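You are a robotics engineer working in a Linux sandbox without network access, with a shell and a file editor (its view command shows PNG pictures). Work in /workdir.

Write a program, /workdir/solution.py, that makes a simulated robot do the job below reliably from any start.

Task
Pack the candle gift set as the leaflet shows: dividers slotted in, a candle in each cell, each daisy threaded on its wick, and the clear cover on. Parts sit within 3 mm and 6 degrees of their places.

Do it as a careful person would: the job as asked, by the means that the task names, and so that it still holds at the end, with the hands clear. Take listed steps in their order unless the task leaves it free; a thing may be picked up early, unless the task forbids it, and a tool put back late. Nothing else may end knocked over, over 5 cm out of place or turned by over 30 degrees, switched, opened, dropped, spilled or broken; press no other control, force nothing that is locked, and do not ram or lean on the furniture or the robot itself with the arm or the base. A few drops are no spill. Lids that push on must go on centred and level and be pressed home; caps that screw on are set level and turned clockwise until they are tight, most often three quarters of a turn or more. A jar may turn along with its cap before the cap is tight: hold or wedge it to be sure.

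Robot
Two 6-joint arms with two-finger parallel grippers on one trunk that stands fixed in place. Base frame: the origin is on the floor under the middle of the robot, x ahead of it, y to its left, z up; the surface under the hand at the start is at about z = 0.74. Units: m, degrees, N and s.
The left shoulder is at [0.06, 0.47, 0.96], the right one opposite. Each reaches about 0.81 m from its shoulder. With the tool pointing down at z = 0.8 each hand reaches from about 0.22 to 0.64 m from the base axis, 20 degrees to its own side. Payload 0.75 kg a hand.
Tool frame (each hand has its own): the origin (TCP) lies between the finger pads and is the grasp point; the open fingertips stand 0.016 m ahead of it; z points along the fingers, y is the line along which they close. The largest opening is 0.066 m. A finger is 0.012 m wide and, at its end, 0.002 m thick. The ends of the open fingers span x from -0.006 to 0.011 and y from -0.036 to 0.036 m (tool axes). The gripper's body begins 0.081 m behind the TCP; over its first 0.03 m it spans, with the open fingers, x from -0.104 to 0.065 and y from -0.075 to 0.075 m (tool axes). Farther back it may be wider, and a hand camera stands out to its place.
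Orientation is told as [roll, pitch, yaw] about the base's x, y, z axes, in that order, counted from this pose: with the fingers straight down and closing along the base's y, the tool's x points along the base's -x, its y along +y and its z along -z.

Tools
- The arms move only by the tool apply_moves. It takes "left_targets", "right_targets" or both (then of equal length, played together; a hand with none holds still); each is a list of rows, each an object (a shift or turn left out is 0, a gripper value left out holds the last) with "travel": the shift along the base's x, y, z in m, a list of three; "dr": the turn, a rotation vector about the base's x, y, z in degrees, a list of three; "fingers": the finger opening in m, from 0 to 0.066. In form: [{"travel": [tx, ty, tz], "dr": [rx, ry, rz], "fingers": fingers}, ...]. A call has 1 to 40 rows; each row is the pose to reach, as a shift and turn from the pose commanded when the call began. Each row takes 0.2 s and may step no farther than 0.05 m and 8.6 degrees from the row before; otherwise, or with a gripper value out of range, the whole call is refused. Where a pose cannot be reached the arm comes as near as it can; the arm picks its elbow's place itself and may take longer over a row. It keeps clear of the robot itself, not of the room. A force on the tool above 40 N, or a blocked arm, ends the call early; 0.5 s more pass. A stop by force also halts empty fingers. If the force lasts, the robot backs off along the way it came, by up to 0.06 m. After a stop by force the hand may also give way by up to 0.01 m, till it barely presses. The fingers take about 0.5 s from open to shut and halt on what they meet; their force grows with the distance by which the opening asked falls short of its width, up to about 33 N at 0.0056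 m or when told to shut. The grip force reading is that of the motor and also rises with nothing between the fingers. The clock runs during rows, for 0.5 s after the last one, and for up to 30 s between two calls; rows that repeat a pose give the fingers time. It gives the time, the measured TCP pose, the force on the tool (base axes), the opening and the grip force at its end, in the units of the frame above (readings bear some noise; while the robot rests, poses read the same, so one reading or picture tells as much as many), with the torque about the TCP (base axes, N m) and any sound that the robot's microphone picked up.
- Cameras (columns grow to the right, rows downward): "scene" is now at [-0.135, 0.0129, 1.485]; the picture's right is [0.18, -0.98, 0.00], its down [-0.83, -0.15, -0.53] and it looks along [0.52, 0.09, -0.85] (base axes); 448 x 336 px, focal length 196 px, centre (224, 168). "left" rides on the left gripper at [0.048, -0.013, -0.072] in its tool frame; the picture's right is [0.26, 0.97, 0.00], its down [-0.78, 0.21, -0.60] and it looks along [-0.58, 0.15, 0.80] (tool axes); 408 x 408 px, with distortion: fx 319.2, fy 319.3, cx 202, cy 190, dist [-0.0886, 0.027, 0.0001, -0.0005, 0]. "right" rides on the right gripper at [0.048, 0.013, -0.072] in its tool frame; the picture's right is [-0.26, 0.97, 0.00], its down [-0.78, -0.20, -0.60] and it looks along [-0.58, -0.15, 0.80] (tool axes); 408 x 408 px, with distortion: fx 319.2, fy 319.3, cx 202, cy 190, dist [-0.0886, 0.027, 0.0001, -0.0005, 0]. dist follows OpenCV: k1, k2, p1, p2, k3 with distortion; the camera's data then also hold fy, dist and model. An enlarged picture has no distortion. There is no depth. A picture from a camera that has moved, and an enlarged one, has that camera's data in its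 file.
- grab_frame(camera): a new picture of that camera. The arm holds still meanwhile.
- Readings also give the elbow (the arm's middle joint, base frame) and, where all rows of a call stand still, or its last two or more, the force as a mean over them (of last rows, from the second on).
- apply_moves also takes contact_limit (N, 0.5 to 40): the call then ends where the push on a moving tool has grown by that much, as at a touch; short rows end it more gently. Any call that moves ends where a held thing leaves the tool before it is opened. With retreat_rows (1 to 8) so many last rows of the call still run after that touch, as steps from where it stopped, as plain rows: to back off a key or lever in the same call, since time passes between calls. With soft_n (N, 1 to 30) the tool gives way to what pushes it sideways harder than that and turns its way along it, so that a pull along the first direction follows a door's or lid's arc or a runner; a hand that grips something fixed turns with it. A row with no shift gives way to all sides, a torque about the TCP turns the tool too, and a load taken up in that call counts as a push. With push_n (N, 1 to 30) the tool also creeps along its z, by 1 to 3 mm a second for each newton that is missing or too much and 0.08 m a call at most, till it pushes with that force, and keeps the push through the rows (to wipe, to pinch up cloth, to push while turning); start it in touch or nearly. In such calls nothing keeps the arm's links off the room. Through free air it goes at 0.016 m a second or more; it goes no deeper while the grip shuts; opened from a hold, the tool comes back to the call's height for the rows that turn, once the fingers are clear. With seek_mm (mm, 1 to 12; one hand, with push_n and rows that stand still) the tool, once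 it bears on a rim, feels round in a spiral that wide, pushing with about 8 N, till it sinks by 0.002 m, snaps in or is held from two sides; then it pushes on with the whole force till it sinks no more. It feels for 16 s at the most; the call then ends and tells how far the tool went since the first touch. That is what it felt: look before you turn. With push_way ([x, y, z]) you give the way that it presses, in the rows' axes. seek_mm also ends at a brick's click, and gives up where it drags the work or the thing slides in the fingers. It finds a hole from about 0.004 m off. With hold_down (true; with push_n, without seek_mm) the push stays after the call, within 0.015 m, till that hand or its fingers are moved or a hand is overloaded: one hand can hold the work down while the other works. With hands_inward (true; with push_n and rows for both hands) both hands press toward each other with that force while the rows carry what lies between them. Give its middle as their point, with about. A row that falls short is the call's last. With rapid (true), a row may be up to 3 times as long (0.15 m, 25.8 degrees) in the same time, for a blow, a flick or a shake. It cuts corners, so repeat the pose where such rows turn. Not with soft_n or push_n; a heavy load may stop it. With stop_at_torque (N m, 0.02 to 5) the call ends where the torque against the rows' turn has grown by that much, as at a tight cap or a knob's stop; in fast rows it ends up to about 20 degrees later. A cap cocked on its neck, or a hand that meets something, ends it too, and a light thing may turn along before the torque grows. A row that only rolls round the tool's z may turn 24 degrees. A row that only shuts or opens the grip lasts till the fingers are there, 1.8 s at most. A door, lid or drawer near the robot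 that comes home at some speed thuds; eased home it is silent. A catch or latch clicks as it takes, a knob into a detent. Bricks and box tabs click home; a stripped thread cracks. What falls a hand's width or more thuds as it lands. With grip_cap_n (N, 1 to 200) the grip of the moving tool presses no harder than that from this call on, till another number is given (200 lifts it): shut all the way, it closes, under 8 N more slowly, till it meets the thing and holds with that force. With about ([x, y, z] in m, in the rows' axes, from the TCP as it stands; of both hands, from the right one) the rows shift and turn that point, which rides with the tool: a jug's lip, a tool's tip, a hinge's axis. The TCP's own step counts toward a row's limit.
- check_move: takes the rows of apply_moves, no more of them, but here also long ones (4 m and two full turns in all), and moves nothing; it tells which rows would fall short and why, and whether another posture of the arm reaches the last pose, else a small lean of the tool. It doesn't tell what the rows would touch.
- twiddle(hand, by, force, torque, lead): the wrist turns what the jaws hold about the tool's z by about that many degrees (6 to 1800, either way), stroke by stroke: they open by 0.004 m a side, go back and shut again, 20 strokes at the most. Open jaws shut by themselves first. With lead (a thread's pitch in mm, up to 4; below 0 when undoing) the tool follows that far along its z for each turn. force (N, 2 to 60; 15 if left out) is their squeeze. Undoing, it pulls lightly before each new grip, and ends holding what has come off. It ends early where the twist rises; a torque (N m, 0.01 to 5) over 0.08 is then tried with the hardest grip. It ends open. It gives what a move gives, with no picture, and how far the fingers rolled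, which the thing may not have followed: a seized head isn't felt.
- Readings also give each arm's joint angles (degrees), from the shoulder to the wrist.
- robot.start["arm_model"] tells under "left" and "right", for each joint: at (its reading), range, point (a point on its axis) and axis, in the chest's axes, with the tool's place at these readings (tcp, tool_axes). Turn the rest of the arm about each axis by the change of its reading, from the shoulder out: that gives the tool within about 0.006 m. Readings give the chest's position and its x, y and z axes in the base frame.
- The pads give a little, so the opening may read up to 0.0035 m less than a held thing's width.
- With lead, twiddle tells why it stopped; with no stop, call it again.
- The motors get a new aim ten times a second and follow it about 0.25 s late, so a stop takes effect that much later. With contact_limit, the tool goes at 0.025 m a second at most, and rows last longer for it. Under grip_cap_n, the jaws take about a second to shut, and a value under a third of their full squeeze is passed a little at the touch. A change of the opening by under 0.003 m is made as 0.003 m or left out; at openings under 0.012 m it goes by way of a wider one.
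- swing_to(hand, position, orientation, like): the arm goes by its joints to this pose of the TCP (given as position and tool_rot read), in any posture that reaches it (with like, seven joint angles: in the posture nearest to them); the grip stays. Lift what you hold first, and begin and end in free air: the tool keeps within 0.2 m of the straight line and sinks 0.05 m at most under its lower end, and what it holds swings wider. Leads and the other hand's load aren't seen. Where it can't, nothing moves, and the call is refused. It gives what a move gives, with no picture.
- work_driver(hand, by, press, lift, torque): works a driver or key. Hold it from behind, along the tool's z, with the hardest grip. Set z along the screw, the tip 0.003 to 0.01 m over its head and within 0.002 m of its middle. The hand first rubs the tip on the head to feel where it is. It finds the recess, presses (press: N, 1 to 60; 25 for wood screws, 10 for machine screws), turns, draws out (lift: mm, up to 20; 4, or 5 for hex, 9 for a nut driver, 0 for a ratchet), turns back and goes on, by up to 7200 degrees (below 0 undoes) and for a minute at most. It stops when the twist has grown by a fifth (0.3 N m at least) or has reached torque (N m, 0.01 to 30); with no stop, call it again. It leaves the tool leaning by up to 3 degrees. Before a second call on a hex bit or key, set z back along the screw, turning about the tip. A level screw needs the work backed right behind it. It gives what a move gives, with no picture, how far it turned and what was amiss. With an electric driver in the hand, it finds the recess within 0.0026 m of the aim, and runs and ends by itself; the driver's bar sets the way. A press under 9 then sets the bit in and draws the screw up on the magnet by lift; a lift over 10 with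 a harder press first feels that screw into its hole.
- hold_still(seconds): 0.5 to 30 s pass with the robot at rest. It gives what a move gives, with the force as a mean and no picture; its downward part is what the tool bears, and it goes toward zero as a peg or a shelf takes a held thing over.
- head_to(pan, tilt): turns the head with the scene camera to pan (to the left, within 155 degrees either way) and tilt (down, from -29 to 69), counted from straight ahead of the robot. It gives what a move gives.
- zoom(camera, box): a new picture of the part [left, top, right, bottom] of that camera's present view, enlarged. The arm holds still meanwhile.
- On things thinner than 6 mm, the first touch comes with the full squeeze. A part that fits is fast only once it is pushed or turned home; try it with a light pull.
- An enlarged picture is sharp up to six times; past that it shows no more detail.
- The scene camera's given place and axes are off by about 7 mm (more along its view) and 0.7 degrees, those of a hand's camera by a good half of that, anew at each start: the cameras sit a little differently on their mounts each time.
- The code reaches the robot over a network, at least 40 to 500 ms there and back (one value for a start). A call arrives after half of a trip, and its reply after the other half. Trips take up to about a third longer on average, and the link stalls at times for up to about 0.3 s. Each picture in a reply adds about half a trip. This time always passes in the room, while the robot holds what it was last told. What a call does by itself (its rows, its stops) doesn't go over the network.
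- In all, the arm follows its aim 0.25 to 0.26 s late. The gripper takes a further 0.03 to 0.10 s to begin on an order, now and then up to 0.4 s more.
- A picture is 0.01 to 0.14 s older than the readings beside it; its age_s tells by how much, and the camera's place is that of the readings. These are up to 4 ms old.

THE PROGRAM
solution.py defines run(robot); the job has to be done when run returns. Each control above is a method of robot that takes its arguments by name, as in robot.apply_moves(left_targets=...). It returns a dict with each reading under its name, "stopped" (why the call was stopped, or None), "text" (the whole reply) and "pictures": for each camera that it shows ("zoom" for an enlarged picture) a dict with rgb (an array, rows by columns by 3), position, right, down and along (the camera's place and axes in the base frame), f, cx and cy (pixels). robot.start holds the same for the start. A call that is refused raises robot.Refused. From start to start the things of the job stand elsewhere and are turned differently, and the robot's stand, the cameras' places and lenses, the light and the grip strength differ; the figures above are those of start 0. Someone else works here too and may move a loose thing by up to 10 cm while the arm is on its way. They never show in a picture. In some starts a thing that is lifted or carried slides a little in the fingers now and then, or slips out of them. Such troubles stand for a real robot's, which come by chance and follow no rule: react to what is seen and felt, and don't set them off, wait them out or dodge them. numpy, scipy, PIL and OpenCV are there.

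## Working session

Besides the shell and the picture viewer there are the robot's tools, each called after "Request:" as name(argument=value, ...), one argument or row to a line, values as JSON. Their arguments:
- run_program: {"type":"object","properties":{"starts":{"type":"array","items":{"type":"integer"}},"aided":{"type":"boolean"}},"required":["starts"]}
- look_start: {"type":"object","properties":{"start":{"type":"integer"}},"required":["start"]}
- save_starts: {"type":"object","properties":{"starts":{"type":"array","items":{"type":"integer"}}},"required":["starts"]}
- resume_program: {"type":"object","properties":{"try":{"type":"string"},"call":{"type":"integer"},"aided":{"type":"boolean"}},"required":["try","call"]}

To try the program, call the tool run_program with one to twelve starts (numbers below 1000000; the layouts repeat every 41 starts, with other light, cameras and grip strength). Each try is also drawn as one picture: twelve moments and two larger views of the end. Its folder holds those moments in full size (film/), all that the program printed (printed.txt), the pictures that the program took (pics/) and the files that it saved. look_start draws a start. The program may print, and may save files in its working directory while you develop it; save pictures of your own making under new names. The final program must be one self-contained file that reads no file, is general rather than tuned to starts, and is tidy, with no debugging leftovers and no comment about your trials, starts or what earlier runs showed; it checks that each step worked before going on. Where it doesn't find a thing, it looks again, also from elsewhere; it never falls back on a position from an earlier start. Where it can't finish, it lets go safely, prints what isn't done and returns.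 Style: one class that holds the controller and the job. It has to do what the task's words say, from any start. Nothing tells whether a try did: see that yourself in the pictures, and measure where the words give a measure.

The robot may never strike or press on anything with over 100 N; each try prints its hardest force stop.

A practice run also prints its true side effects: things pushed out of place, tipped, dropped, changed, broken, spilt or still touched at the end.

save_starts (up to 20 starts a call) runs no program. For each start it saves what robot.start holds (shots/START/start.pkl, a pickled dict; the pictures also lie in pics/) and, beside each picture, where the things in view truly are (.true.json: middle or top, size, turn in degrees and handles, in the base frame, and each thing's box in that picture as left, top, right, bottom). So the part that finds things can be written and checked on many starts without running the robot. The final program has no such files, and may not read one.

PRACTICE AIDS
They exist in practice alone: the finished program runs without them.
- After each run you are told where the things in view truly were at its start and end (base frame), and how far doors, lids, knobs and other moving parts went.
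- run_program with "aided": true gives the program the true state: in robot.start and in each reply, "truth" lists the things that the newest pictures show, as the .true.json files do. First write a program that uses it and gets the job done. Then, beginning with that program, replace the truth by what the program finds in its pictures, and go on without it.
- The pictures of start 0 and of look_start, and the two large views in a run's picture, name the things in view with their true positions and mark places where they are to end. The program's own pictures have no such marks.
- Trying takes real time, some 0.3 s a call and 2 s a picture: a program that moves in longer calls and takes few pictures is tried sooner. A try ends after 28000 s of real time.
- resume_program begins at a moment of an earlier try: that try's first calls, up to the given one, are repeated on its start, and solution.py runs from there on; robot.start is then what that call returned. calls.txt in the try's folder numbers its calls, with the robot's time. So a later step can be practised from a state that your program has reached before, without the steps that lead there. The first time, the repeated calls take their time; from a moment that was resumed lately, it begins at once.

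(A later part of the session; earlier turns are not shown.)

View /workdir/tmp/a.png

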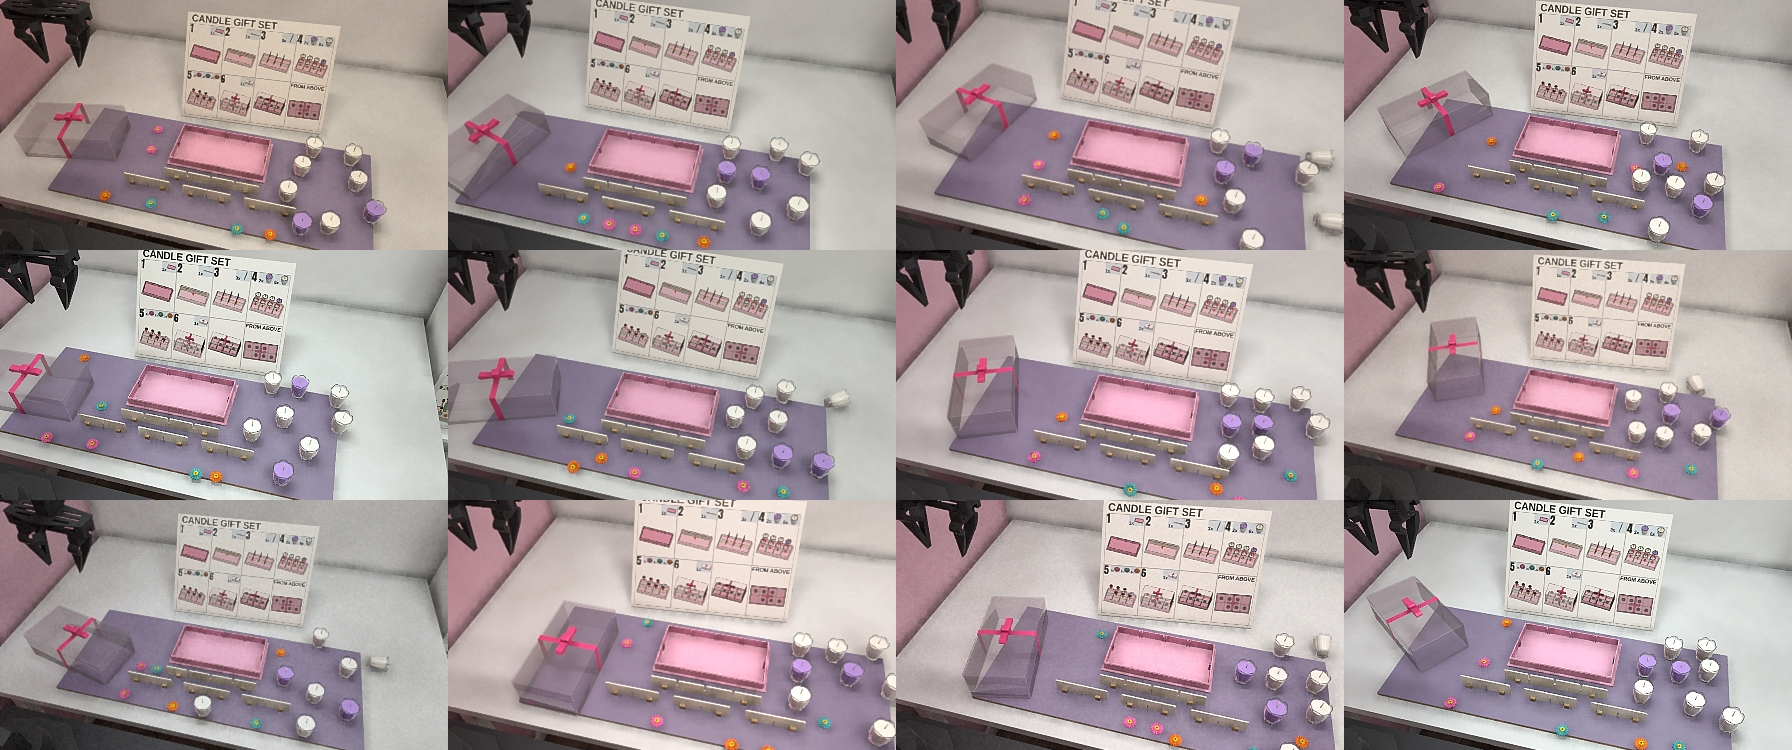

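View /workdir/tmp/b.png

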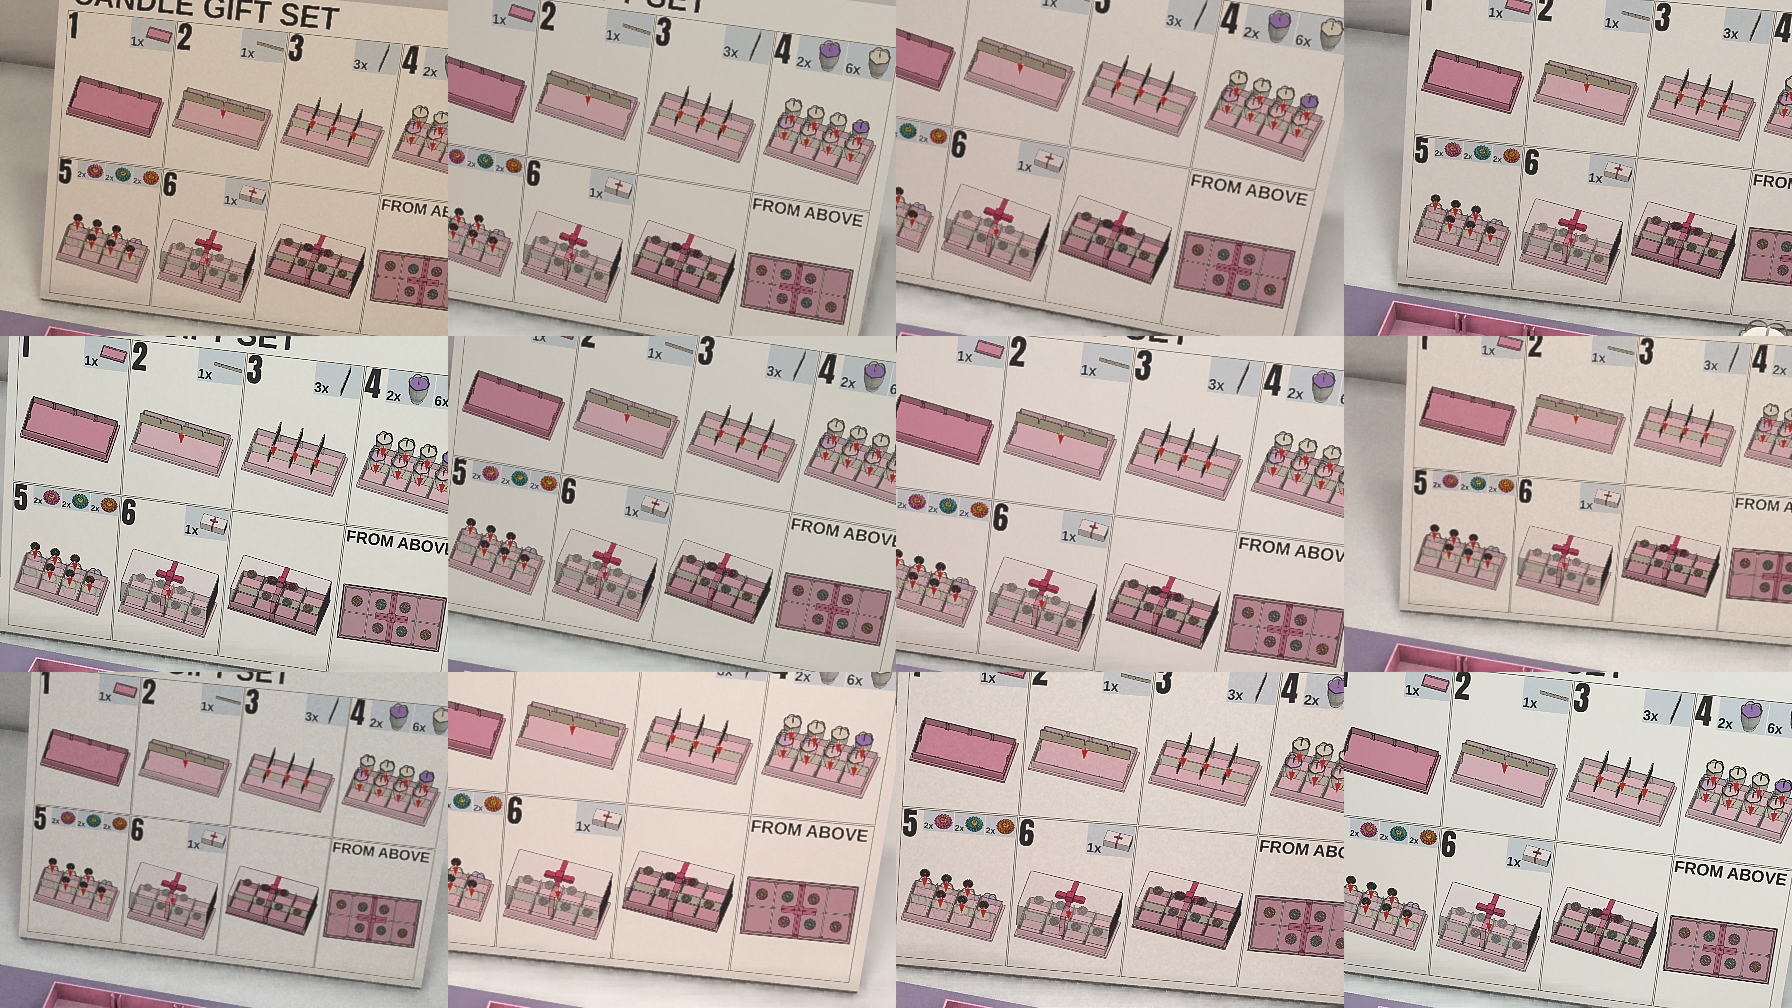

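```bash
cd /workdir; cat > lib0.py <<'E'
import numpy as np, pickle
from scipy.spatial.transform import Rotation as Rot
R0=np.diag([-1.,1,-1])
def rot(rpy): return Rot.from_euler('xyz',rpy,degrees=True).as_matrix()@R0
def rv(v): return Rot.from_rotvec(v,degrees=True).as_matrix()
def rpy_of(R): return Rot.from_matrix(R@R0).as_euler('xyz',degrees=True)
SH={'left':np.array([0.06,0.47,0.96]),'right':np.array([0.06,-0.47,0.96])}
def stretch(h,p,R): return np.linalg.norm(np.array(p)-0.2*R[:,2]-SH[h])
CAMP={'left':np.array([0.048,-0.013,-0.072]),'right':np.array([0.048,0.013,-0.072])}
def pose_dir(az,lean,roll=0):
    # tool leaning by lean toward azimuth az, camera behind; roll about tool z
    return rv([0,0,az])@rv([0,-lean,0])@R0@rv([0,0,roll])
class B:
    def __init__(s,robot):
        s.r=robot; s.last=robot.start
        s.cmd={h:[np.array(robot.start[h+'_position']),rot(robot.start[h+'_tool_rot'])] for h in ('left','right')}
        s.n=0; s.quiet=False; s.log=[]
    def move(s,h,p,R=None,f=None,step=0.04,hold=0,**kw):
        p0,Ra=s.cmd[h]
        R=Ra if R is None else (rot(R) if np.ndim(R)==1 else R)
        if stretch(h,p,R)>0.6: print('TOO FAR',h,p,stretch(h,p,R)); return
        d=np.array(p)-p0; r=Rot.from_matrix(R@Ra.T).as_rotvec(degrees=True)
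        n=int(max(1,np.ceil(np.linalg.norm(d)/step),np.ceil(np.linalg.norm(r)/8)))
        rows=[{'travel':list(d*i/n),'dr':list(r*i/n)} for i in range(1,n+1)]
        rows+=[dict(rows[-1]) for _ in range(hold)]
        if f is not None:
            for q in rows:q['fingers']=f
        s.last=s.r.apply_moves(**{h+'_targets':rows},**kw)
        s.cmd[h]=[np.array(p,float),R]
        s.show(h)
        return s.last
    def show(s,h,tag=''):
        l=s.last; p,R=s.cmd[h]
        e=(np.array(l[h+'_position'])-p)*1e3; er=Rot.from_matrix(rot(l[h+'_tool_rot'])@R.T).as_rotvec(degrees=True)
        s.log.append((h,tag,p.copy(),R.copy(),{k:v for k,v in l.items() if k not in('pictures',)}))
        if not s.quiet: print(tag,h[0],'t',l['time_s'],np.round(p,4),'err',np.round(e,1),np.round(er,1),'F',l[h+'_wrist_force'],'o',l[h+'_opening'],l[h+'_grip_force'],l['stopped'] or '',flush=True)
    def keep(s,r,tag):
        r=dict(r); r['last']={k:v for k,v in s.last.items() if k not in('pictures','truth')}; r['cmd']={h:[a.copy() for a in v] for h,v in s.cmd.items()}
        pickle.dump(r,open(f'{s.n:03d}_{tag}.pkl','wb')); s.n+=1
    def grab(s,cam,tag=''):
        r=s.r.grab_frame(camera=cam); s.keep(r,cam+tag); s.pic=r['pictures'][cam]; return r
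    def zoom(s,cam,box,tag=''):
        r=s.r.zoom(camera=cam,box=[float(b) for b in box]); s.keep(r,'z'+cam+tag); return r
    def zoom_at(s,cam,p,w,tag=''):
        P=s.pic; d=np.array(p)-P['position']; z=d@P['along']
        u,v=P['cx']+P['f']*(d@P['right'])/z,P['cy']+P['f']*(d@P['down'])/z
        hw=P['f']*w/z/2; H,W=P['rgb'].shape[:2]; hh=hw*H/W
        u=np.clip(u,hw,W-hw);v=np.clip(v,hh,H-hh)
        return s.zoom(cam,[u-hw,v-hh,u+hw,v+hh],tag)
    def view(s,h,target,az,lean,dist,roll=0):
        R=pose_dir(az,lean,roll); c=CAMP[h]; d=R@(-c/np.linalg.norm(c))
        p=np.array(target)-d*(dist-np.linalg.norm(c))
        p0=s.cmd[h][0]
        return s.move(h,p,R,hold=2)
    def done(s): pickle.dump(s.log,open('log.pkl','wb'))
E
cat lib0.py > solution.py; cat >> solution.py <<'E'
def run(robot):
    b=B(robot); b.quiet=True
    b.move('right',[0.33,-0.42,1.05],[0,0,0])
    b.move('left',[0.33,0.2,1.0],[0,0,0])
    # lying candles, start 3
    c=[0.428,-0.324,0.759]
    b.view('right',c,0,-30,0.17); b.grab('right'); b.zoom_at('right',c,0.095,'lie_top')
    b.view('right',c,0,20,0.22); b.grab('right'); b.zoom_at('right',c,0.095,'lie_a')
    b.view('right',c,80,20,0.22); b.grab('right'); b.zoom_at('right',c,0.095,'lie_b')
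    c=[0.32,-0.153,0.783]
    b.move('right',[0.3,-0.35,0.95],[0,0,45])
    b.view('right',c,70,35,0.25); b.grab('right'); b.zoom_at('right',c,0.095,'side')
    b.move('right',[0.3,-0.3,0.98],[0,0,45])
    b.view('right',c,50,-30,0.2); b.grab('right'); b.zoom_at('right',c,0.08,'top')
    b.view('right',c,50,0,0.17); b.grab('right'); b.zoom_at('right',c,0.085,'obl')
    b.move('right',[0.33,-0.42,1.05],[0,0,0])
    c=[0.321,0.325,0.753]
    b.view('left',c,-20,-30,0.16); b.grab('left'); b.zoom_at('left',c,0.05,'dtop')
    b.view('left',c,-20,0,0.14); b.grab('left'); b.zoom_at('left',c,0.045,'dobl')
    b.move('left',[0.25,0.33,0.88],pose_dir(0,10))
    b.view('left',c,0,30,0.22); b.grab('left'); b.zoom_at('left',c,0.055,'dside')
    b.move('left',[0.25,0.3,0.9],pose_dir(0,10))
    c=[0.365,0.285,0.766]
    b.view('left',c,0,20,0.19); b.grab('left'); b.zoom_at('left',c,0.06,'sd'); b.zoom_at('left',[0.365,0.33,0.766],0.06,'sd2')
    c=[0.406,0.2,0.775]
    b.view('left',c,0,15,0.19); b.grab('left'); b.zoom_at('left',c,0.06,'ld'); b.zoom_at('left',[0.406,0.24,0.766],0.06,'ld2')
    b.move('left',[0.3,0.3,0.95],pose_dir(-60,0))
    c=[0.365,0.32,0.76]
    b.view('left',c,-90,10,0.2); b.grab('left'); b.zoom_at('left',c,0.05,'stand')
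    c=[0.513,0.005,0.765]
    b.view('left',c,-90,15,0.22); b.grab('left'); b.zoom_at('left',c,0.05,'rib')
    c=[0.513,0.255,0.765]
    b.view('left',c,-90,-30,0.18); b.grab('left'); b.zoom_at('left',c,0.05,'ribtop')
    b.done()
E
```

```text
(no output)
```

Request:
run_program(
  starts=[3],
  aided=true,
)

```text
start 3: the program ran to its end; ended at 58 s after 52 calls; force stops 0; side effects: none; picture: runs/006_start3/film.png
truly, at the start (base frame, m): long divider middle [0.406, 0.13, 0.766], turned -90.0 degrees; short divider middle [0.365, 0.285, 0.766], turned -90.0 degrees; short divider middle [0.365, 0.13, 0.766], turned -90.0 degrees; short divider middle [0.365, -0.025, 0.766], turned -90.0 degrees; ivory tulip candle middle [0.53, -0.268, 0.783], turned 131.0 degrees; ivory tulip candle middle [0.32, -0.153, 0.783], turned 167.0 degrees; teal wax daisy middle [0.307, 0.098, 0.753], turned 118.0 degrees; ivory tulip candle middle [0.609, -0.317, 0.758], turned 4.0 degrees; pink wax daisy middle [0.423, 0.332, 0.753], turned 127.0 degrees; lilac tulip candle middle [0.486, -0.089, 0.783], turned -4.0 degrees; lilac tulip candle middle [0.555, -0.148, 0.783], turned 38.0 degrees; ivory tulip candle middle [0.428, -0.324, 0.759], turned 10.0 degrees; pink wax daisy middle [0.321, 0.325, 0.753], turned -136.0 degrees; ivory tulip candle middle [0.578, -0.07, 0.783], turned 145.0 degrees; teal wax daisy middle [0.33, 0.15, 0.753], turned 70.0 degrees; ivory tulip candle middle [0.411, -0.115, 0.783], turned -19.0 degrees
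truly, at the end (base frame, m): long divider middle [0.406, 0.13, 0.766], turned -90.0 degrees; short divider middle [0.365, 0.285, 0.766], turned -90.0 degrees; short divider middle [0.365, 0.13, 0.766], turned -90.0 degrees; short divider middle [0.365, -0.025, 0.766], turned -90.0 degrees; ivory tulip candle middle [0.53, -0.268, 0.783], turned 131.0 degrees; orange wax daisy middle [0.522, 0.329, 0.753], turned 178.0 degrees; ivory tulip candle middle [0.32, -0.153, 0.783], turned 167.0 degrees; teal wax daisy middle [0.307, 0.098, 0.753], turned 118.0 degrees; ivory tulip candle middle [0.609, -0.317, 0.758], turned 4.0 degrees; pink wax daisy middle [0.423, 0.332, 0.753], turned 127.0 degrees; lilac tulip candle middle [0.486, -0.089, 0.783], turned -4.0 degrees; lilac tulip candle middle [0.555, -0.148, 0.783], turned 38.0 degrees; ivory tulip candle middle [0.428, -0.324, 0.759], turned 10.0 degrees; pink wax daisy middle [0.321, 0.325, 0.753], turned -136.0 degrees; ivory tulip candle middle [0.578, -0.07, 0.783], turned 145.0 degrees; teal wax daisy middle [0.33, 0.15, 0.753], turned 70.0 degrees
```

```bash
cd /workdir; cat > pk.py <<'E'
import sys,pickle,glob
from PIL import Image,ImageDraw
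import numpy as np
# usage: pk.py out cols scale files(.pkl)...
out,cols,sc=sys.argv[1],int(sys.argv[2]),float(sys.argv[3])
ims=[]
for f in sys.argv[4:]:
    d=pickle.load(open(f,'rb')); P=list(d['pictures'].values())[0] if 'pictures' in d else d
    i=Image.fromarray(P['rgb'])
    if P['down'][2]>0: i=i.rotate(180)
    i=i.resize((int(i.width*sc),int(i.height*sc)),Image.LANCZOS)
    ImageDraw.Draw(i).text((2,2),f.split('/')[-1][:-4],fill=(255,255,0)); ims.append(i)
w=max(i.width for i in ims);h=max(i.height for i in ims)
M=Image.new('RGB',(w*min(cols,len(ims)),h*((len(ims)+cols-1)//cols)))
for k,i in enumerate(ims): M.paste(i,((k%cols)*w,(k//cols)*h))
M.save(out)
E
python3 pk.py tmp/a.png 4 1 runs/006_start3/*_z*.pkl
```

```text
(no output)
```

View /workdir/tmp/a.png

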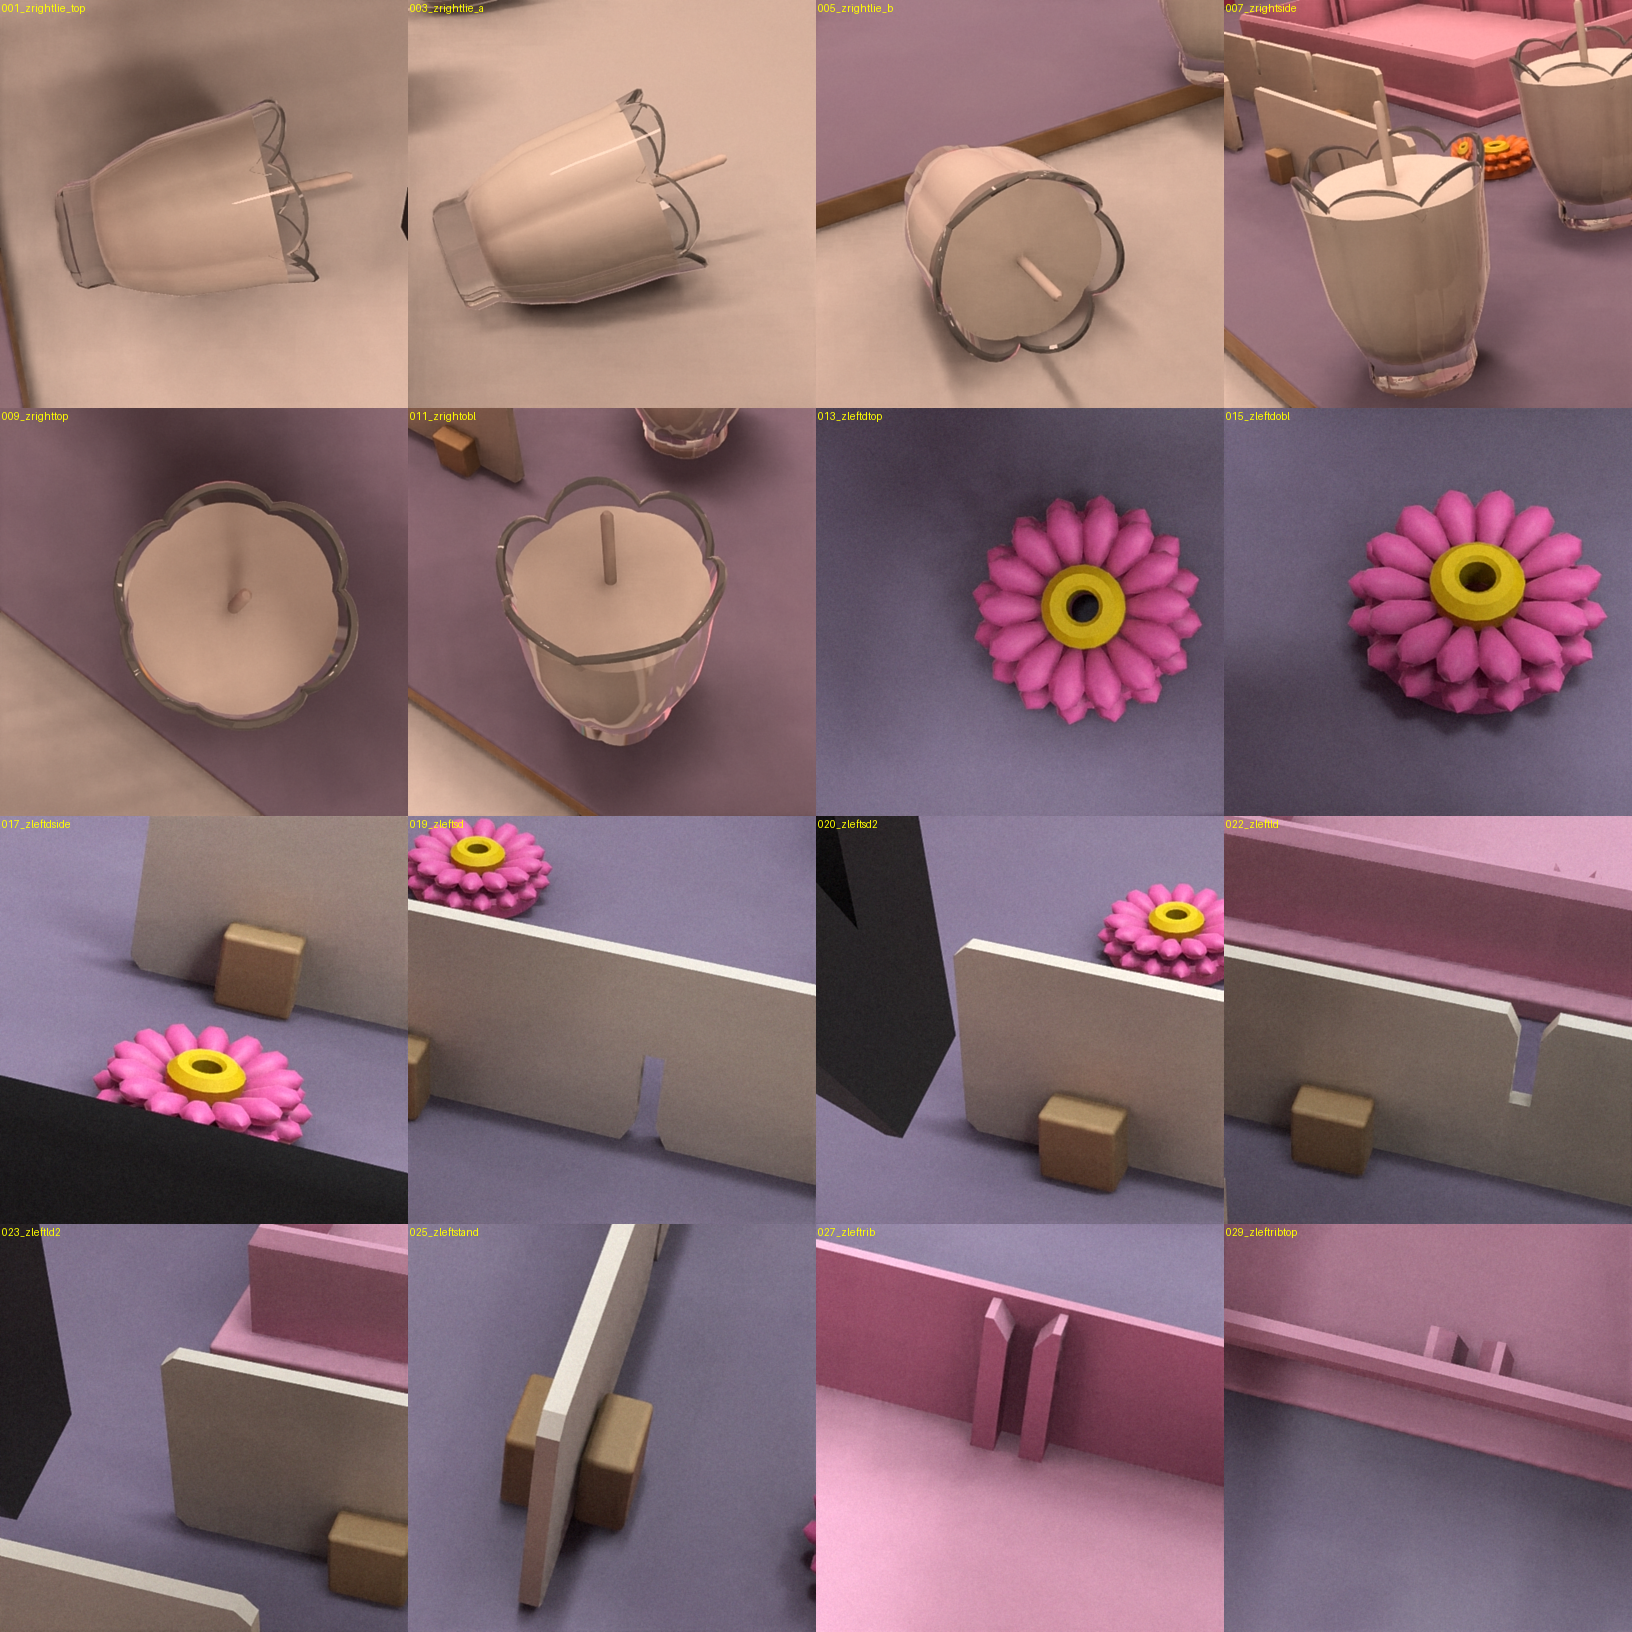

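```bash
cd /workdir; cat lib0.py > solution.py; cat >> solution.py <<'E'
def run(robot):
    b=B(robot); h='left'
    b.move('right',[0.33,-0.42,1.05],[0,0,0])
    p=np.array([0.48,0.13,0.85]); R=pose_dir(-40,10)
    b.move(h,p+[0,0,0.08],R)
    b.move(h,p,R)
    for t in (0.5,1,3):
        b.last=robot.hold_still(seconds=t); b.show(h,'hold')
    for ax in range(3):
        for d in (1,1,1,1,1,1,1,1,-1,-1,-1,-1,-1,-1,-1,-1,-1,-1,-1,-1,4):
            p=p.copy(); p[ax]+=d*0.001; b.move(h,p)
    def dith(amp,n,decay,ramp=None):
        rows=[]
        for i in range(n):
            a=amp*(1-i/n)*(-1)**i
            rows.append({'travel':[a,a*0.3,a*0.8],'dr':[a*100,-a*100,a*100]})
        rows.append({'travel':[0,0,0]})
        b.last=robot.apply_moves(left_targets=rows); b.show(h,'dith')
    for k in range(3):
        b.move(h,p+[0.02,-0.02*k,0.03]); b.move(h,p); dith(0.012,8,0)
    b.done()
E
```

```text
(no output)
```

Request:
run_program(
  starts=[3],
)

```text
start 3: the program ran to its end; ended at 86 s after 78 calls; force stops 0; side effects: none; picture: runs/007_start3/film.png
truly, at the start (base frame, m): long divider middle [0.406, 0.13, 0.766], turned -90.0 degrees; short divider middle [0.365, 0.285, 0.766], turned -90.0 degrees; short divider middle [0.365, 0.13, 0.766], turned -90.0 degrees; short divider middle [0.365, -0.025, 0.766], turned -90.0 degrees; ivory tulip candle middle [0.53, -0.268, 0.783], turned 131.0 degrees; ivory tulip candle middle [0.32, -0.153, 0.783], turned 167.0 degrees; teal wax daisy middle [0.307, 0.098, 0.753], turned 118.0 degrees; ivory tulip candle middle [0.609, -0.317, 0.758], turned 4.0 degrees; pink wax daisy middle [0.423, 0.332, 0.753], turned 127.0 degrees; lilac tulip candle middle [0.486, -0.089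, 0.783], turned -4.0 degrees; lilac tulip candle middle [0.555, -0.148, 0.783], turned 38.0 degrees; ivory tulip candle middle [0.428, -0.324, 0.759], turned 10.0 degrees; pink wax daisy middle [0.321, 0.325, 0.753], turned -136.0 degrees; ivory tulip candle middle [0.578, -0.07, 0.783], turned 145.0 degrees; teal wax daisy middle [0.33, 0.15, 0.753], turned 70.0 degrees; ivory tulip candle middle [0.411, -0.115, 0.783], turned -19.0 degrees
truly, at the end (base frame, m): long divider middle [0.406, 0.13, 0.766], turned -90.0 degrees; short divider middle [0.365, 0.285, 0.766], turned -90.0 degrees; short divider middle [0.365, 0.13, 0.766], turned -90.0 degrees; short divider middle [0.365, -0.025, 0.766], turned -90.0 degrees; ivory tulip candle middle [0.53, -0.268, 0.783], turned 131.0 degrees; ivory tulip candle middle [0.32, -0.153, 0.783], turned 167.0 degrees; teal wax daisy middle [0.307, 0.098, 0.753], turned 118.0 degrees; ivory tulip candle middle [0.609, -0.317, 0.758], turned 4.0 degrees; pink wax daisy middle [0.423, 0.332, 0.753], turned 127.0 degrees; lilac tulip candle middle [0.486, -0.089, 0.783], turned -4.0 degrees; lilac tulip candle middle [0.555, -0.148, 0.783], turned 38.0 degrees; ivory tulip candle middle [0.428, -0.324, 0.759], turned 10.0 degrees; pink wax daisy middle [0.321, 0.325, 0.753], turned -136.0 degrees; ivory tulip candle middle [0.578, -0.07, 0.783], turned 145.0 degrees; teal wax daisy middle [0.33, 0.15, 0.753], turned 70.0 degrees; ivory tulip candle middle [0.411, -0.115, 0.783], turned -19.0 degrees
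l t 57.7 [0.48  0.13  0.856] err [-4.6  2.6 -6.5] [-0.4  1.7 -0.1] F [0.7, -1.4, -0.8] o 0.066 0.1 
 l t 58.6 [0.48  0.13  0.857] err [-5.1  3.2 -7.4] [-0.2  1.9 -0.1] F [0.5, -0.6, -2.4] o 0.066 0.0 
 l t 59.5 [0.48  0.13  0.858] err [-5.4  3.5 -8.2] [-0.2  2.  -0.1] F [0.0, 0.2, -1.9] o 0.066 0.0 
 l t 60.5 [0.48  0.13  0.857] err [-5.3  3.5 -7. ] [-0.2  2.  -0.1] F [0.1, 0.7, -1.1] o 0.066 0.0 
 l t 61.4 [0.48  0.13  0.856] err [-5.1  3.2 -5.8] [-0.2  1.9 -0.1] F [2.7, -2.1, -1.0] o 0.066 0.1 
 l t 62.4 [0.48  0.13  0.855] err [-4.9  3.2 -4.7] [-0.2  1.9 -0.1] F [1.9, -1.7, -0.9] o 0.066 0.1 
 l t 63.3 [0.48  0.13  0.854] err [-4.7  3.  -3.6] [-0.3  1.8 -0.1] F [-0.7, 1.0, -0.2] o 0.066 0.1 
 l t 64.3 [0.48  0.13  0.853] err [-4.   2.7 -2.4] [-0.3  1.6 -0.1] F [2.5, -2.2, 1.0] o 0.066 0.0 
 l t 65.3 [0.48  0.13  0.852] err [-3.6  2.4 -1.3] [-0.5  1.4 -0.1] F [1.8, -0.7, -0.1] o 0.066 0.0 
 l t 66.2 [0.48  0.13  0.851] err [-3.3  2.2 -0.5] [-0.5  1.4 -0.1] F [1.4, -1.8, 0.7] o 0.066 0.0 
 l t 67.2 [0.48 0.13 0.85] err [-3.3  2.2  0.4] [-0.5  1.4 -0.1] F [1.2, -1.2, 0.3] o 0.066 0.2 
 l t 68.2 [0.48  0.13  0.849] err [-3.1  2.1  1.4] [-0.6  1.3 -0.1] F [0.2, -0.4, 1.3] o 0.066 0.1 
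 l t 69.1 [0.48  0.13  0.848] err [-2.8  2.   2.3] [-0.6  1.3 -0.1] F [-0.3, -0.5, 1.1] o 0.066 0.0 
 l t 70.1 [0.48  0.13  0.847] err [-2.1  1.5  3.3] [-0.8  1.1 -0.1] F [0.5, -1.0, 2.2] o 0.066 0.0 
 l t 71.0 [0.48  0.13  0.846] err [-2.4  1.7  3.4] [-0.8  1.1 -0.1] F [0.8, -1.1, 2.3] o 0.066 0.1 
 l t 72.0 [0.48 0.13 0.85] err [-3.3  2.7 -1. ] [-0.6  1.3 -0.1] F [-2.6, 4.2, 0.4] o 0.066 0.1 
 l t 73.0 [0.5  0.13 0.88] err [-4.5  5.7 -0.1] [-0.7  1.1  0.1] F [-5.1, 3.8, 0.2] o 0.066 0.0 
 l t 74.0 [0.48 0.13 0.85] err [-3.6  2.3 -3.1] [-0.3  1.6 -0.3] F [4.8, -2.8, 0.3] o 0.066 0.1 
dith l t 76.6 [0.48 0.13 0.85] err [-4.5  3.5 -4.9] [-0.2  1.6 -0.2] F [0.2, -0.4, -1.4] o 0.066 0.0 
 l t 77.7 [0.5  0.11 0.88] err [-2.3  5.  -0.5] [-0.6  1.1 -0.1] F [-6.2, 4.4, -0.1] o 0.066 0.0 
 l t 78.9 [0.48 0.13 0.85] err [ -4.4   3.1 -13.6] [ 0.3  2.1 -0.2] F [6.1, -5.1, -2.3] o 0.066 0.0 
dith l t 81.5 [0.48 0.13 0.85] err [ -4.8   5.1 -10.8] [ 0.2  2.2 -0.1] F [6.0, -4.1, -2.6] o 0.066 0.0 
 l t 82.7 [0.5  0.09 0.88] err [-4.6  2.7 -0.4] [-0.8  1.1 -0.4] F [-6.9, 5.5, 0.4] o 0.066 0.0 
 l t 83.8 [0.48 0.13 0.85] err [ -4.3   3.2 -10.3] [ 0.2  2.1 -0.1] F [6.6, -6.3, -2.7] o 0.066 0.1 
dith l t 86.4 [0.48 0.13 0.85] err [-4.8  4.3 -9.6] [ 0.2  2.2 -0.1] F [-1.1, 0.6, -2.2] o 0.066 0.0
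```

```bash
cd /workdir; cut -c1-120 runs/007_start3/printed.txt | sed 's/ o 0.06.*//' 
```

```text
 r t 1.4 [ 0.33 -0.42  1.05] err [3.4 1.1 1.5] [ 0.2 -0.2 -0.2] F [4.5, 1.0, 1.6]
 l t 3.6 [0.48 0.13 0.93] err [0.3 4.4 3.8] [-0.3  0.8  0.1] F [-2.7, 1.6, 1.6]
 l t 4.8 [0.48 0.13 0.85] err [0.6 2.8 6.1] [-0.8  0.8  0.1] F [0.5, -0.1, 1.5]
hold l t 6.0 [0.48 0.13 0.85] err [0.2 2.9 5.3] [-0.8  0.8  0.1] F [1.0, -0.6, 1.8]
hold l t 7.8 [0.48 0.13 0.85] err [0.  2.9 4.8] [-0.8  0.8  0.1] F [0.5, -0.5, 2.1]
hold l t 11.5 [0.48 0.13 0.85] err [-0.2  2.9  3.7] [-0.8  0.9 -0. ] F [-0.4, 0.3, 2.2]
 l t 12.5 [0.481 0.13  0.85 ] err [-1.3  2.9  3.5] [-0.7  1.  -0. ] F [-1.2, 2.1, 1.2]
 l t 13.4 [0.482 0.13  0.85 ] err [-2.3  2.9  3.4] [-0.7  1.  -0. ] F [-2.3, 2.1, 1.3]
 l t 14.4 [0.483 0.13  0.85 ] err [-3.6  3.1  2.1] [-0.7  1.1 -0. ] F [-4.4, 3.9, 1.3]
 l t 15.3 [0.484 0.13  0.85 ] err [-4.5  3.1  1.9] [-0.6  1.1 -0.1] F [-5.3, 4.2, -0.6]
 l t 16.3 [0.485 0.13  0.85 ] err [-4.9  3.2  1.8] [-0.6  1.1 -0.2] F [-5.7, 4.8, 0.0]
 l t 17.3 [0.486 0.13  0.85 ] err [-4.4  2.6  1.9] [-0.6  1.1 -0.2] F [-5.9, 4.3, -0.2]
 l t 18.2 [0.487 0.13  0.85 ] err [-5.   2.7  1.2] [-0.6  1.1 -0.2] F [-5.5, 4.0, -0.3]
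 l t 19.2 [0.488 0.13  0.85 ] err [-4.9  3.2  1.7] [-0.6  1.1 -0.2] F [-5.7, 4.2, 0.1]
 l t 20.2 [0.487 0.13  0.85 ] err [-3.7  3.1  1.7] [-0.6  1.1 -0.2] F [-5.7, 4.3, 0.0]
 l t 21.1 [0.486 0.13  0.85 ] err [-2.7  3.   1.7] [-0.6  1.1 -0.2] F [-2.7, 2.9, 1.0]
 l t 22.1 [0.485 0.13  0.85 ] err [-1.6  3.   1.7] [-0.6  1.1 -0.2] F [0.6, -0.3, 1.3]
 l t 23.1 [0.484 0.13  0.85 ] err [-1.9  2.8  0.6] [-0.6  1.1 -0.2] F [2.9, -2.0, 0.5]
 l t 24.1 [0.483 0.13  0.85 ] err [-1.2  2.9  0.1] [-0.6  1.3 -0.2] F [2.4, -1.9, 1.4]
 l t 25.0 [0.482 0.13  0.85 ] err [-2.2  3.4 -2. ] [-0.5  1.4 -0.2] F [4.0, -2.7, 1.0]
 l t 26.0 [0.481 0.13  0.85 ] err [-2.2  4.  -3.9] [-0.3  1.6 -0.2] F [4.5, -2.8, -0.6]
 l t 27.0 [0.48 0.13 0.85] err [-2.7  3.6 -4.8] [-0.3  1.7 -0.2] F [5.3, -4.2, -0.9]
 l t 27.9 [0.479 0.13  0.85 ] err [-3.5  3.7 -6.6] [-0.1  1.8 -0.2] F [5.2, -3.8, -0.6]
 l t 28.9 [0.478 0.13  0.85 ] err [-3.   3.5 -7.2] [-0.1  1.9 -0.1] F [5.5, -4.2, -1.0]
 l t 29.8 [0.477 0.13  0.85 ] err [-3.5  4.2 -8.3] [-0.   2.  -0.1] F [7.6, -4.4, -1.5]
 l t 30.8 [0.476 0.13  0.85 ] err [-2.9  4.5 -8.8] [ 0.   2.1 -0.1] F [6.1, -5.1, -1.7]
 l t 31.7 [0.48 0.13 0.85] err [-5.8  3.6 -7.1] [-0.1  1.8 -0.1] F [-2.3, 0.9, -1.4]
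 l t 32.7 [0.48  0.131 0.85 ] err [-5.6  2.7 -6.8] [-0.1  1.8 -0.2] F [-1.2, 0.7, -1.8]
 l t 33.7 [0.48  0.132 0.85 ] err [-4.7  2.3 -6.6] [-0.1  1.8 -0.2] F [3.4, -2.6, -0.8]
 l t 34.6 [0.48  0.133 0.85 ] err [-5.7  2.8 -8. ] [ 0.   2.1 -0.2] F [5.6, -6.1, -1.0]
 l t 35.6 [0.48  0.134 0.85 ] err [-6.   2.4 -8.8] [ 0.   2.1 -0.2] F [6.1, -5.9, -1.6]
 l t 36.6 [0.48  0.135 0.85 ] err [-5.   2.5 -8.8] [ 0.   2.1 -0.2] F [6.4, -4.7, -1.0]
 l t 37.5 [0.48  0.136 0.85 ] err [-5.5  2.2 -9.5] [ 0.1  2.1 -0.2] F [6.6, -5.4, -2.1]
 l t 38.5 [0.48  0.137 0.85 ] err [ -5.6   2.2 -10.5] [ 0.2  2.2 -0.2] F [6.6, -5.7, -2.0]
 l t 39.4 [0.48  0.138 0.85 ] err [ -5.7   2.8 -10.5] [ 0.2  2.2 -0.2] F [6.9, -5.9, -2.1]
 l t 40.5 [0.48  0.137 0.85 ] err [ -5.7   3.8 -10.4] [ 0.2  2.2 -0.2] F [4.6, -3.3, -1.9]
 l t 41.4 [0.48  0.136 0.85 ] err [ -5.7   4.8 -10.1] [ 0.1  2.1 -0.2] F [2.3, -1.8, -1.7]
 l t 42.3 [0.48  0.135 0.85 ] err [-5.5  5.8 -9.9] [ 0.1  2.1 -0.2] F [0.0, -0.2, -2.2]
 l t 43.3 [0.48  0.134 0.85 ] err [-5.2  5.9 -8.7] [ 0.   2.1 -0.1] F [-0.6, 2.4, -2.7]
 l t 44.3 [0.48  0.133 0.85 ] err [-4.7  5.8 -7.4] [-0.1  1.9 -0.1] F [-2.1, 2.0, -1.2]
 l t 45.2 [0.48  0.132 0.85 ] err [-5.2  5.2 -6.3] [-0.1  1.8 -0.1] F [-2.8, 2.0, -1.5]
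 l t 46.2 [0.48  0.131 0.85 ] err [-4.1  5.2 -4.6] [-0.3  1.7 -0.1] F [-3.5, 2.3, -0.7]
 l t 47.1 [0.48 0.13 0.85] err [-3.9  5.2 -3.7] [-0.3  1.6 -0.1] F [-3.1, 2.3, -0.2]
 l t 48.1 [0.48  0.129 0.85 ] err [-3.8  4.4 -2.3] [-0.5  1.4 -0.1] F [-3.7, 2.7, -0.3]
 l t 49.0 [0.48  0.128 0.85 ] err [-3.5  4.9 -1.2] [-0.5  1.4 -0.1] F [-5.2, 3.8, -0.5]
 l t 50.1 [0.48  0.127 0.85 ] err [-4.   4.6 -1.2] [-0.6  1.4 -0.1] F [-4.2, 3.7, -0.1]
 l t 51.0 [0.48  0.126 0.85 ] err [-3.2  5.   0.3] [-0.7  1.3 -0.1] F [-5.0, 4.2, 0.4]
 l t 52.0 [0.48 0.13 0.85] err [-3.   1.   0.3] [-0.6  1.3 -0.1] F [0.8, -0.6, -0.2]
 l t 52.9 [0.48  0.13  0.851] err [-3.2  1.3 -1. ] [-0.6  1.3 -0.1] F [2.4, -2.2, 1.5]
 l t 53.9 [0.48  0.13  0.852] err [-3.3  1.4 -2.2] [-0.5  1.4 -0.1] F [2.4, -3.3, 1.0]
 l t 54.9 [0.48  0.13  0.853] err [-3.5  1.6 -3.5] [-0.5  1.4 -0.1] F [3.0, -1.7, -1.2]
 l t 55.8 [0.48  0.13  0.854] err [-3.7  1.9 -4.5] [-0.5  1.5 -0.1] F [3.6, -3.2, -0.7]
 l t 56.7 [0.48  0.13  0.855] err [-4.3  2.4 -5.6] [-0.4  1.7 -0.1] F [1.1, -0.7, 0.0]
 l t 57.7 [0.48  0.13  0.856] err [-4.6  2.6 -6.5] [-0.4  1.7 -0.1] F [0.7, -1.4, -0.8]
 l t 58.6 [0.48  0.13  0.857] err [-5.1  3.2 -7.4] [-0.2  1.9 -0.1] F [0.5, -0.6, -2.4]
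 l t 59.5 [0.48  0.13  0.858] err [-5.4  3.5 -8.2] [-0.2  2.  -0.1] F [0.0, 0.2, -1.9]
 l t 60.5 [0.48  0.13  0.857] err [-5.3  3.5 -7. ] [-0.2  2.  -0.1] F [0.1, 0.7, -1.1]
 l t 61.4 [0.48  0.13  0.856] err [-5.1  3.2 -5.8] [-0.2  1.9 -0.1] F [2.7, -2.1, -1.0]
 l t 62.4 [0.48  0.13  0.855] err [-4.9  3.2 -4.7] [-0.2  1.9 -0.1] F [1.9, -1.7, -0.9]
 l t 63.3 [0.48  0.13  0.854] err [-4.7  3.  -3.6] [-0.3  1.8 -0.1] F [-0.7, 1.0, -0.2]
 l t 64.3 [0.48  0.13  0.853] err [-4.   2.7 -2.4] [-0.3  1.6 -0.1] F [2.5, -2.2, 1.0]
 l t 65.3 [0.48  0.13  0.852] err [-3.6  2.4 -1.3] [-0.5  1.4 -0.1] F [1.8, -0.7, -0.1]
 l t 66.2 [0.48  0.13  0.851] err [-3.3  2.2 -0.5] [-0.5  1.4 -0.1] F [1.4, -1.8, 0.7]
 l t 67.2 [0.48 0.13 0.85] err [-3.3  2.2  0.4] [-0.5  1.4 -0.1] F [1.2, -1.2, 0.3]
 l t 68.2 [0.48  0.13  0.849] err [-3.1  2.1  1.4] [-0.6  1.3 -0.1] F [0.2, -0.4, 1.3]
 l t 69.1 [0.48  0.13  0.848] err [-2.8  2.   2.3] [-0.6  1.3 -0.1] F [-0.3, -0.5, 1.1]
 l t 70.1 [0.48  0.13  0.847] err [-2.1  1.5  3.3] [-0.8  1.1 -0.1] F [0.5, -1.0, 2.2]
 l t 71.0 [0.48  0.13  0.846] err [-2.4  1.7  3.4] [-0.8  1.1 -0.1] F [0.8, -1.1, 2.3]
 l t 72.0 [0.48 0.13 0.85] err [-3.3  2.7 -1. ] [-0.6  1.3 -0.1] F [-2.6, 4.2, 0.4]
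 l t 73.0 [0.5  0.13 0.88] err [-4.5  5.7 -0.1] [-0.7  1.1  0.1] F [-5.1, 3.8, 0.2]
 l t 74.0 [0.48 0.13 0.85] err [-3.6  2.3 -3.1] [-0.3  1.6 -0.3] F [4.8, -2.8, 0.3]
dith l t 76.6 [0.48 0.13 0.85] err [-4.5  3.5 -4.9] [-0.2  1.6 -0.2] F [0.2, -0.4, -1.4]
 l t 77.7 [0.5  0.11 0.88] err [-2.3  5.  -0.5] [-0.6  1.1 -0.1] F [-6.2, 4.4, -0.1]
 l t 78.9 [0.48 0.13 0.85] err [ -4.4   3.1 -13.6] [ 0.3  2.1 -0.2] F [6.1, -5.1, -2.3]
dith l t 81.5 [0.48 0.13 0.85] err [ -4.8   5.1 -10.8] [ 0.2  2.2 -0.1] F [6.0, -4.1, -2.6]
 l t 82.7 [0.5  0.09 0.88] err [-4.6  2.7 -0.4] [-0.8  1.1 -0.4] F [-6.9, 5.5, 0.4]
 l t 83.8 [0.48 0.13 0.85] err [ -4.3   3.2 -10.3] [ 0.2  2.1 -0.1] F [6.6, -6.3, -2.7]
dith l t 86.4 [0.48 0.13 0.85] err [-4.8  4.3 -9.6] [ 0.2  2.2 -0.1] F [-1.1, 0.6, -2.2]
```

```bash
cd /workdir; cat > kin.py <<'E'
import numpy as np
from scipy.spatial.transform import Rotation as Rot
R0=np.diag([-1.,1,-1])
def rv(v): return Rot.from_rotvec(v,degrees=True).as_matrix()
def rot(rpy): return Rot.from_euler('xyz',rpy,degrees=True).as_matrix()@R0
class Chain:
    def __init__(s,m,chest):
        idx=[0,1,3,4,5,6]
        s.q0=np.array(m['at'])[idx]; s.P=np.array(m['point'])[idx]+chest; A=np.array(m['axis'])[idx]; s.A=A/np.linalg.norm(A,axis=1)[:,None]
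        s.p=np.array(m['tcp'])+chest; U,_,V=np.linalg.svd(np.array(m['tool_axes']).T); s.R=U@V
        s.rng=np.array(m['range'])[idx]
    def fk(s,q,jac=False):
        R=np.eye(3);t=np.zeros(3);ax=[];pt=[]
        for i in range(6):
            ax.append(R@s.A[i]);pt.append(R@s.P[i]+t)
            Ri=rv(s.A[i]*(q[i]-s.q0[i])); t=t+R@(s.P[i]-Ri@s.P[i]); R=R@Ri
        p=R@s.p+t
        if not jac: return p,R@s.R
        ax=np.array(ax);J=np.vstack([np.cross(ax,p-np.array(pt)).T*np.pi/180,ax.T])
        return p,R@s.R,J
    def ik(s,p,R,q):
        q=np.array(q,float)
        for _ in range(50):
            a,B,J=s.fk(q,True); e=np.r_[p-a,Rot.from_matrix(R@B.T).as_rotvec(degrees=True)]
            d=np.linalg.solve(J,e); q+=d*min(1,15/max(abs(d).max(),1e-9))
            if abs(d).max()<1e-5:break
        return q
E
cat > an1.py <<'E'
import pickle,sys,numpy as np
from kin import *
import matplotlib; matplotlib.use('Agg'); import matplotlib.pyplot as plt
st=pickle.load(open('shots/3/start.pkl','rb'))
C=Chain(st['arm_model']['left'],np.array(st['chest position']))
L=[l for l in pickle.load(open(sys.argv[1]+'/log.pkl','rb')) if l[0]=='left']
Qc=[];Qr=[];Qj=[];T=[]
for h,tag,p,R,l in L:
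    qj=np.array(l['left_joint angles'])[[0,1,3,4,5,6]]
    Qj.append(qj);Qc.append(C.ik(p,R,qj));Qr.append(C.ik(np.array(l['left_position']),rot(l['left_tool_rot']),qj))
    J=C.fk(qj,True)[2].copy(); J[:3]*=180/np.pi
    T.append(J.T@np.r_[l['left_wrist_force'],l['left_moment']])
Qc,Qr,Qj,T=map(np.array,(Qc,Qr,Qj,T))
print(np.round((Qr-Qj).mean(0),2),np.round((Qr-Qj).std(0),2))
f,a=plt.subplots(6,2,figsize=(16,13))
for i in range(6):
    a[i,0].plot(Qc[1:,i],'.-',label='cmd');a[i,0].plot(Qr[1:,i],'.-');a[i,0].plot(Qj[1:,i],'k.',ms=2);a[i,0].grid()
    a[i,1].plot((Qr-Qc)[1:,i],'.-');a[i,1].plot(T[1:,i],'.-');a[i,1].grid()
plt.tight_layout();plt.savefig('tmp/a.png',dpi=85)
E
python3 an1.py runs/007_start3
```

```text
Traceback (most recent call last):
  File "/workdir/an1.py", line 3, in <module>
    import matplotlib; matplotlib.use('Agg'); import matplotlib.pyplot as plt
    ^^^^^^^^^^^^^^^^^
ModuleNotFoundError: No module named 'matplotlib'
```

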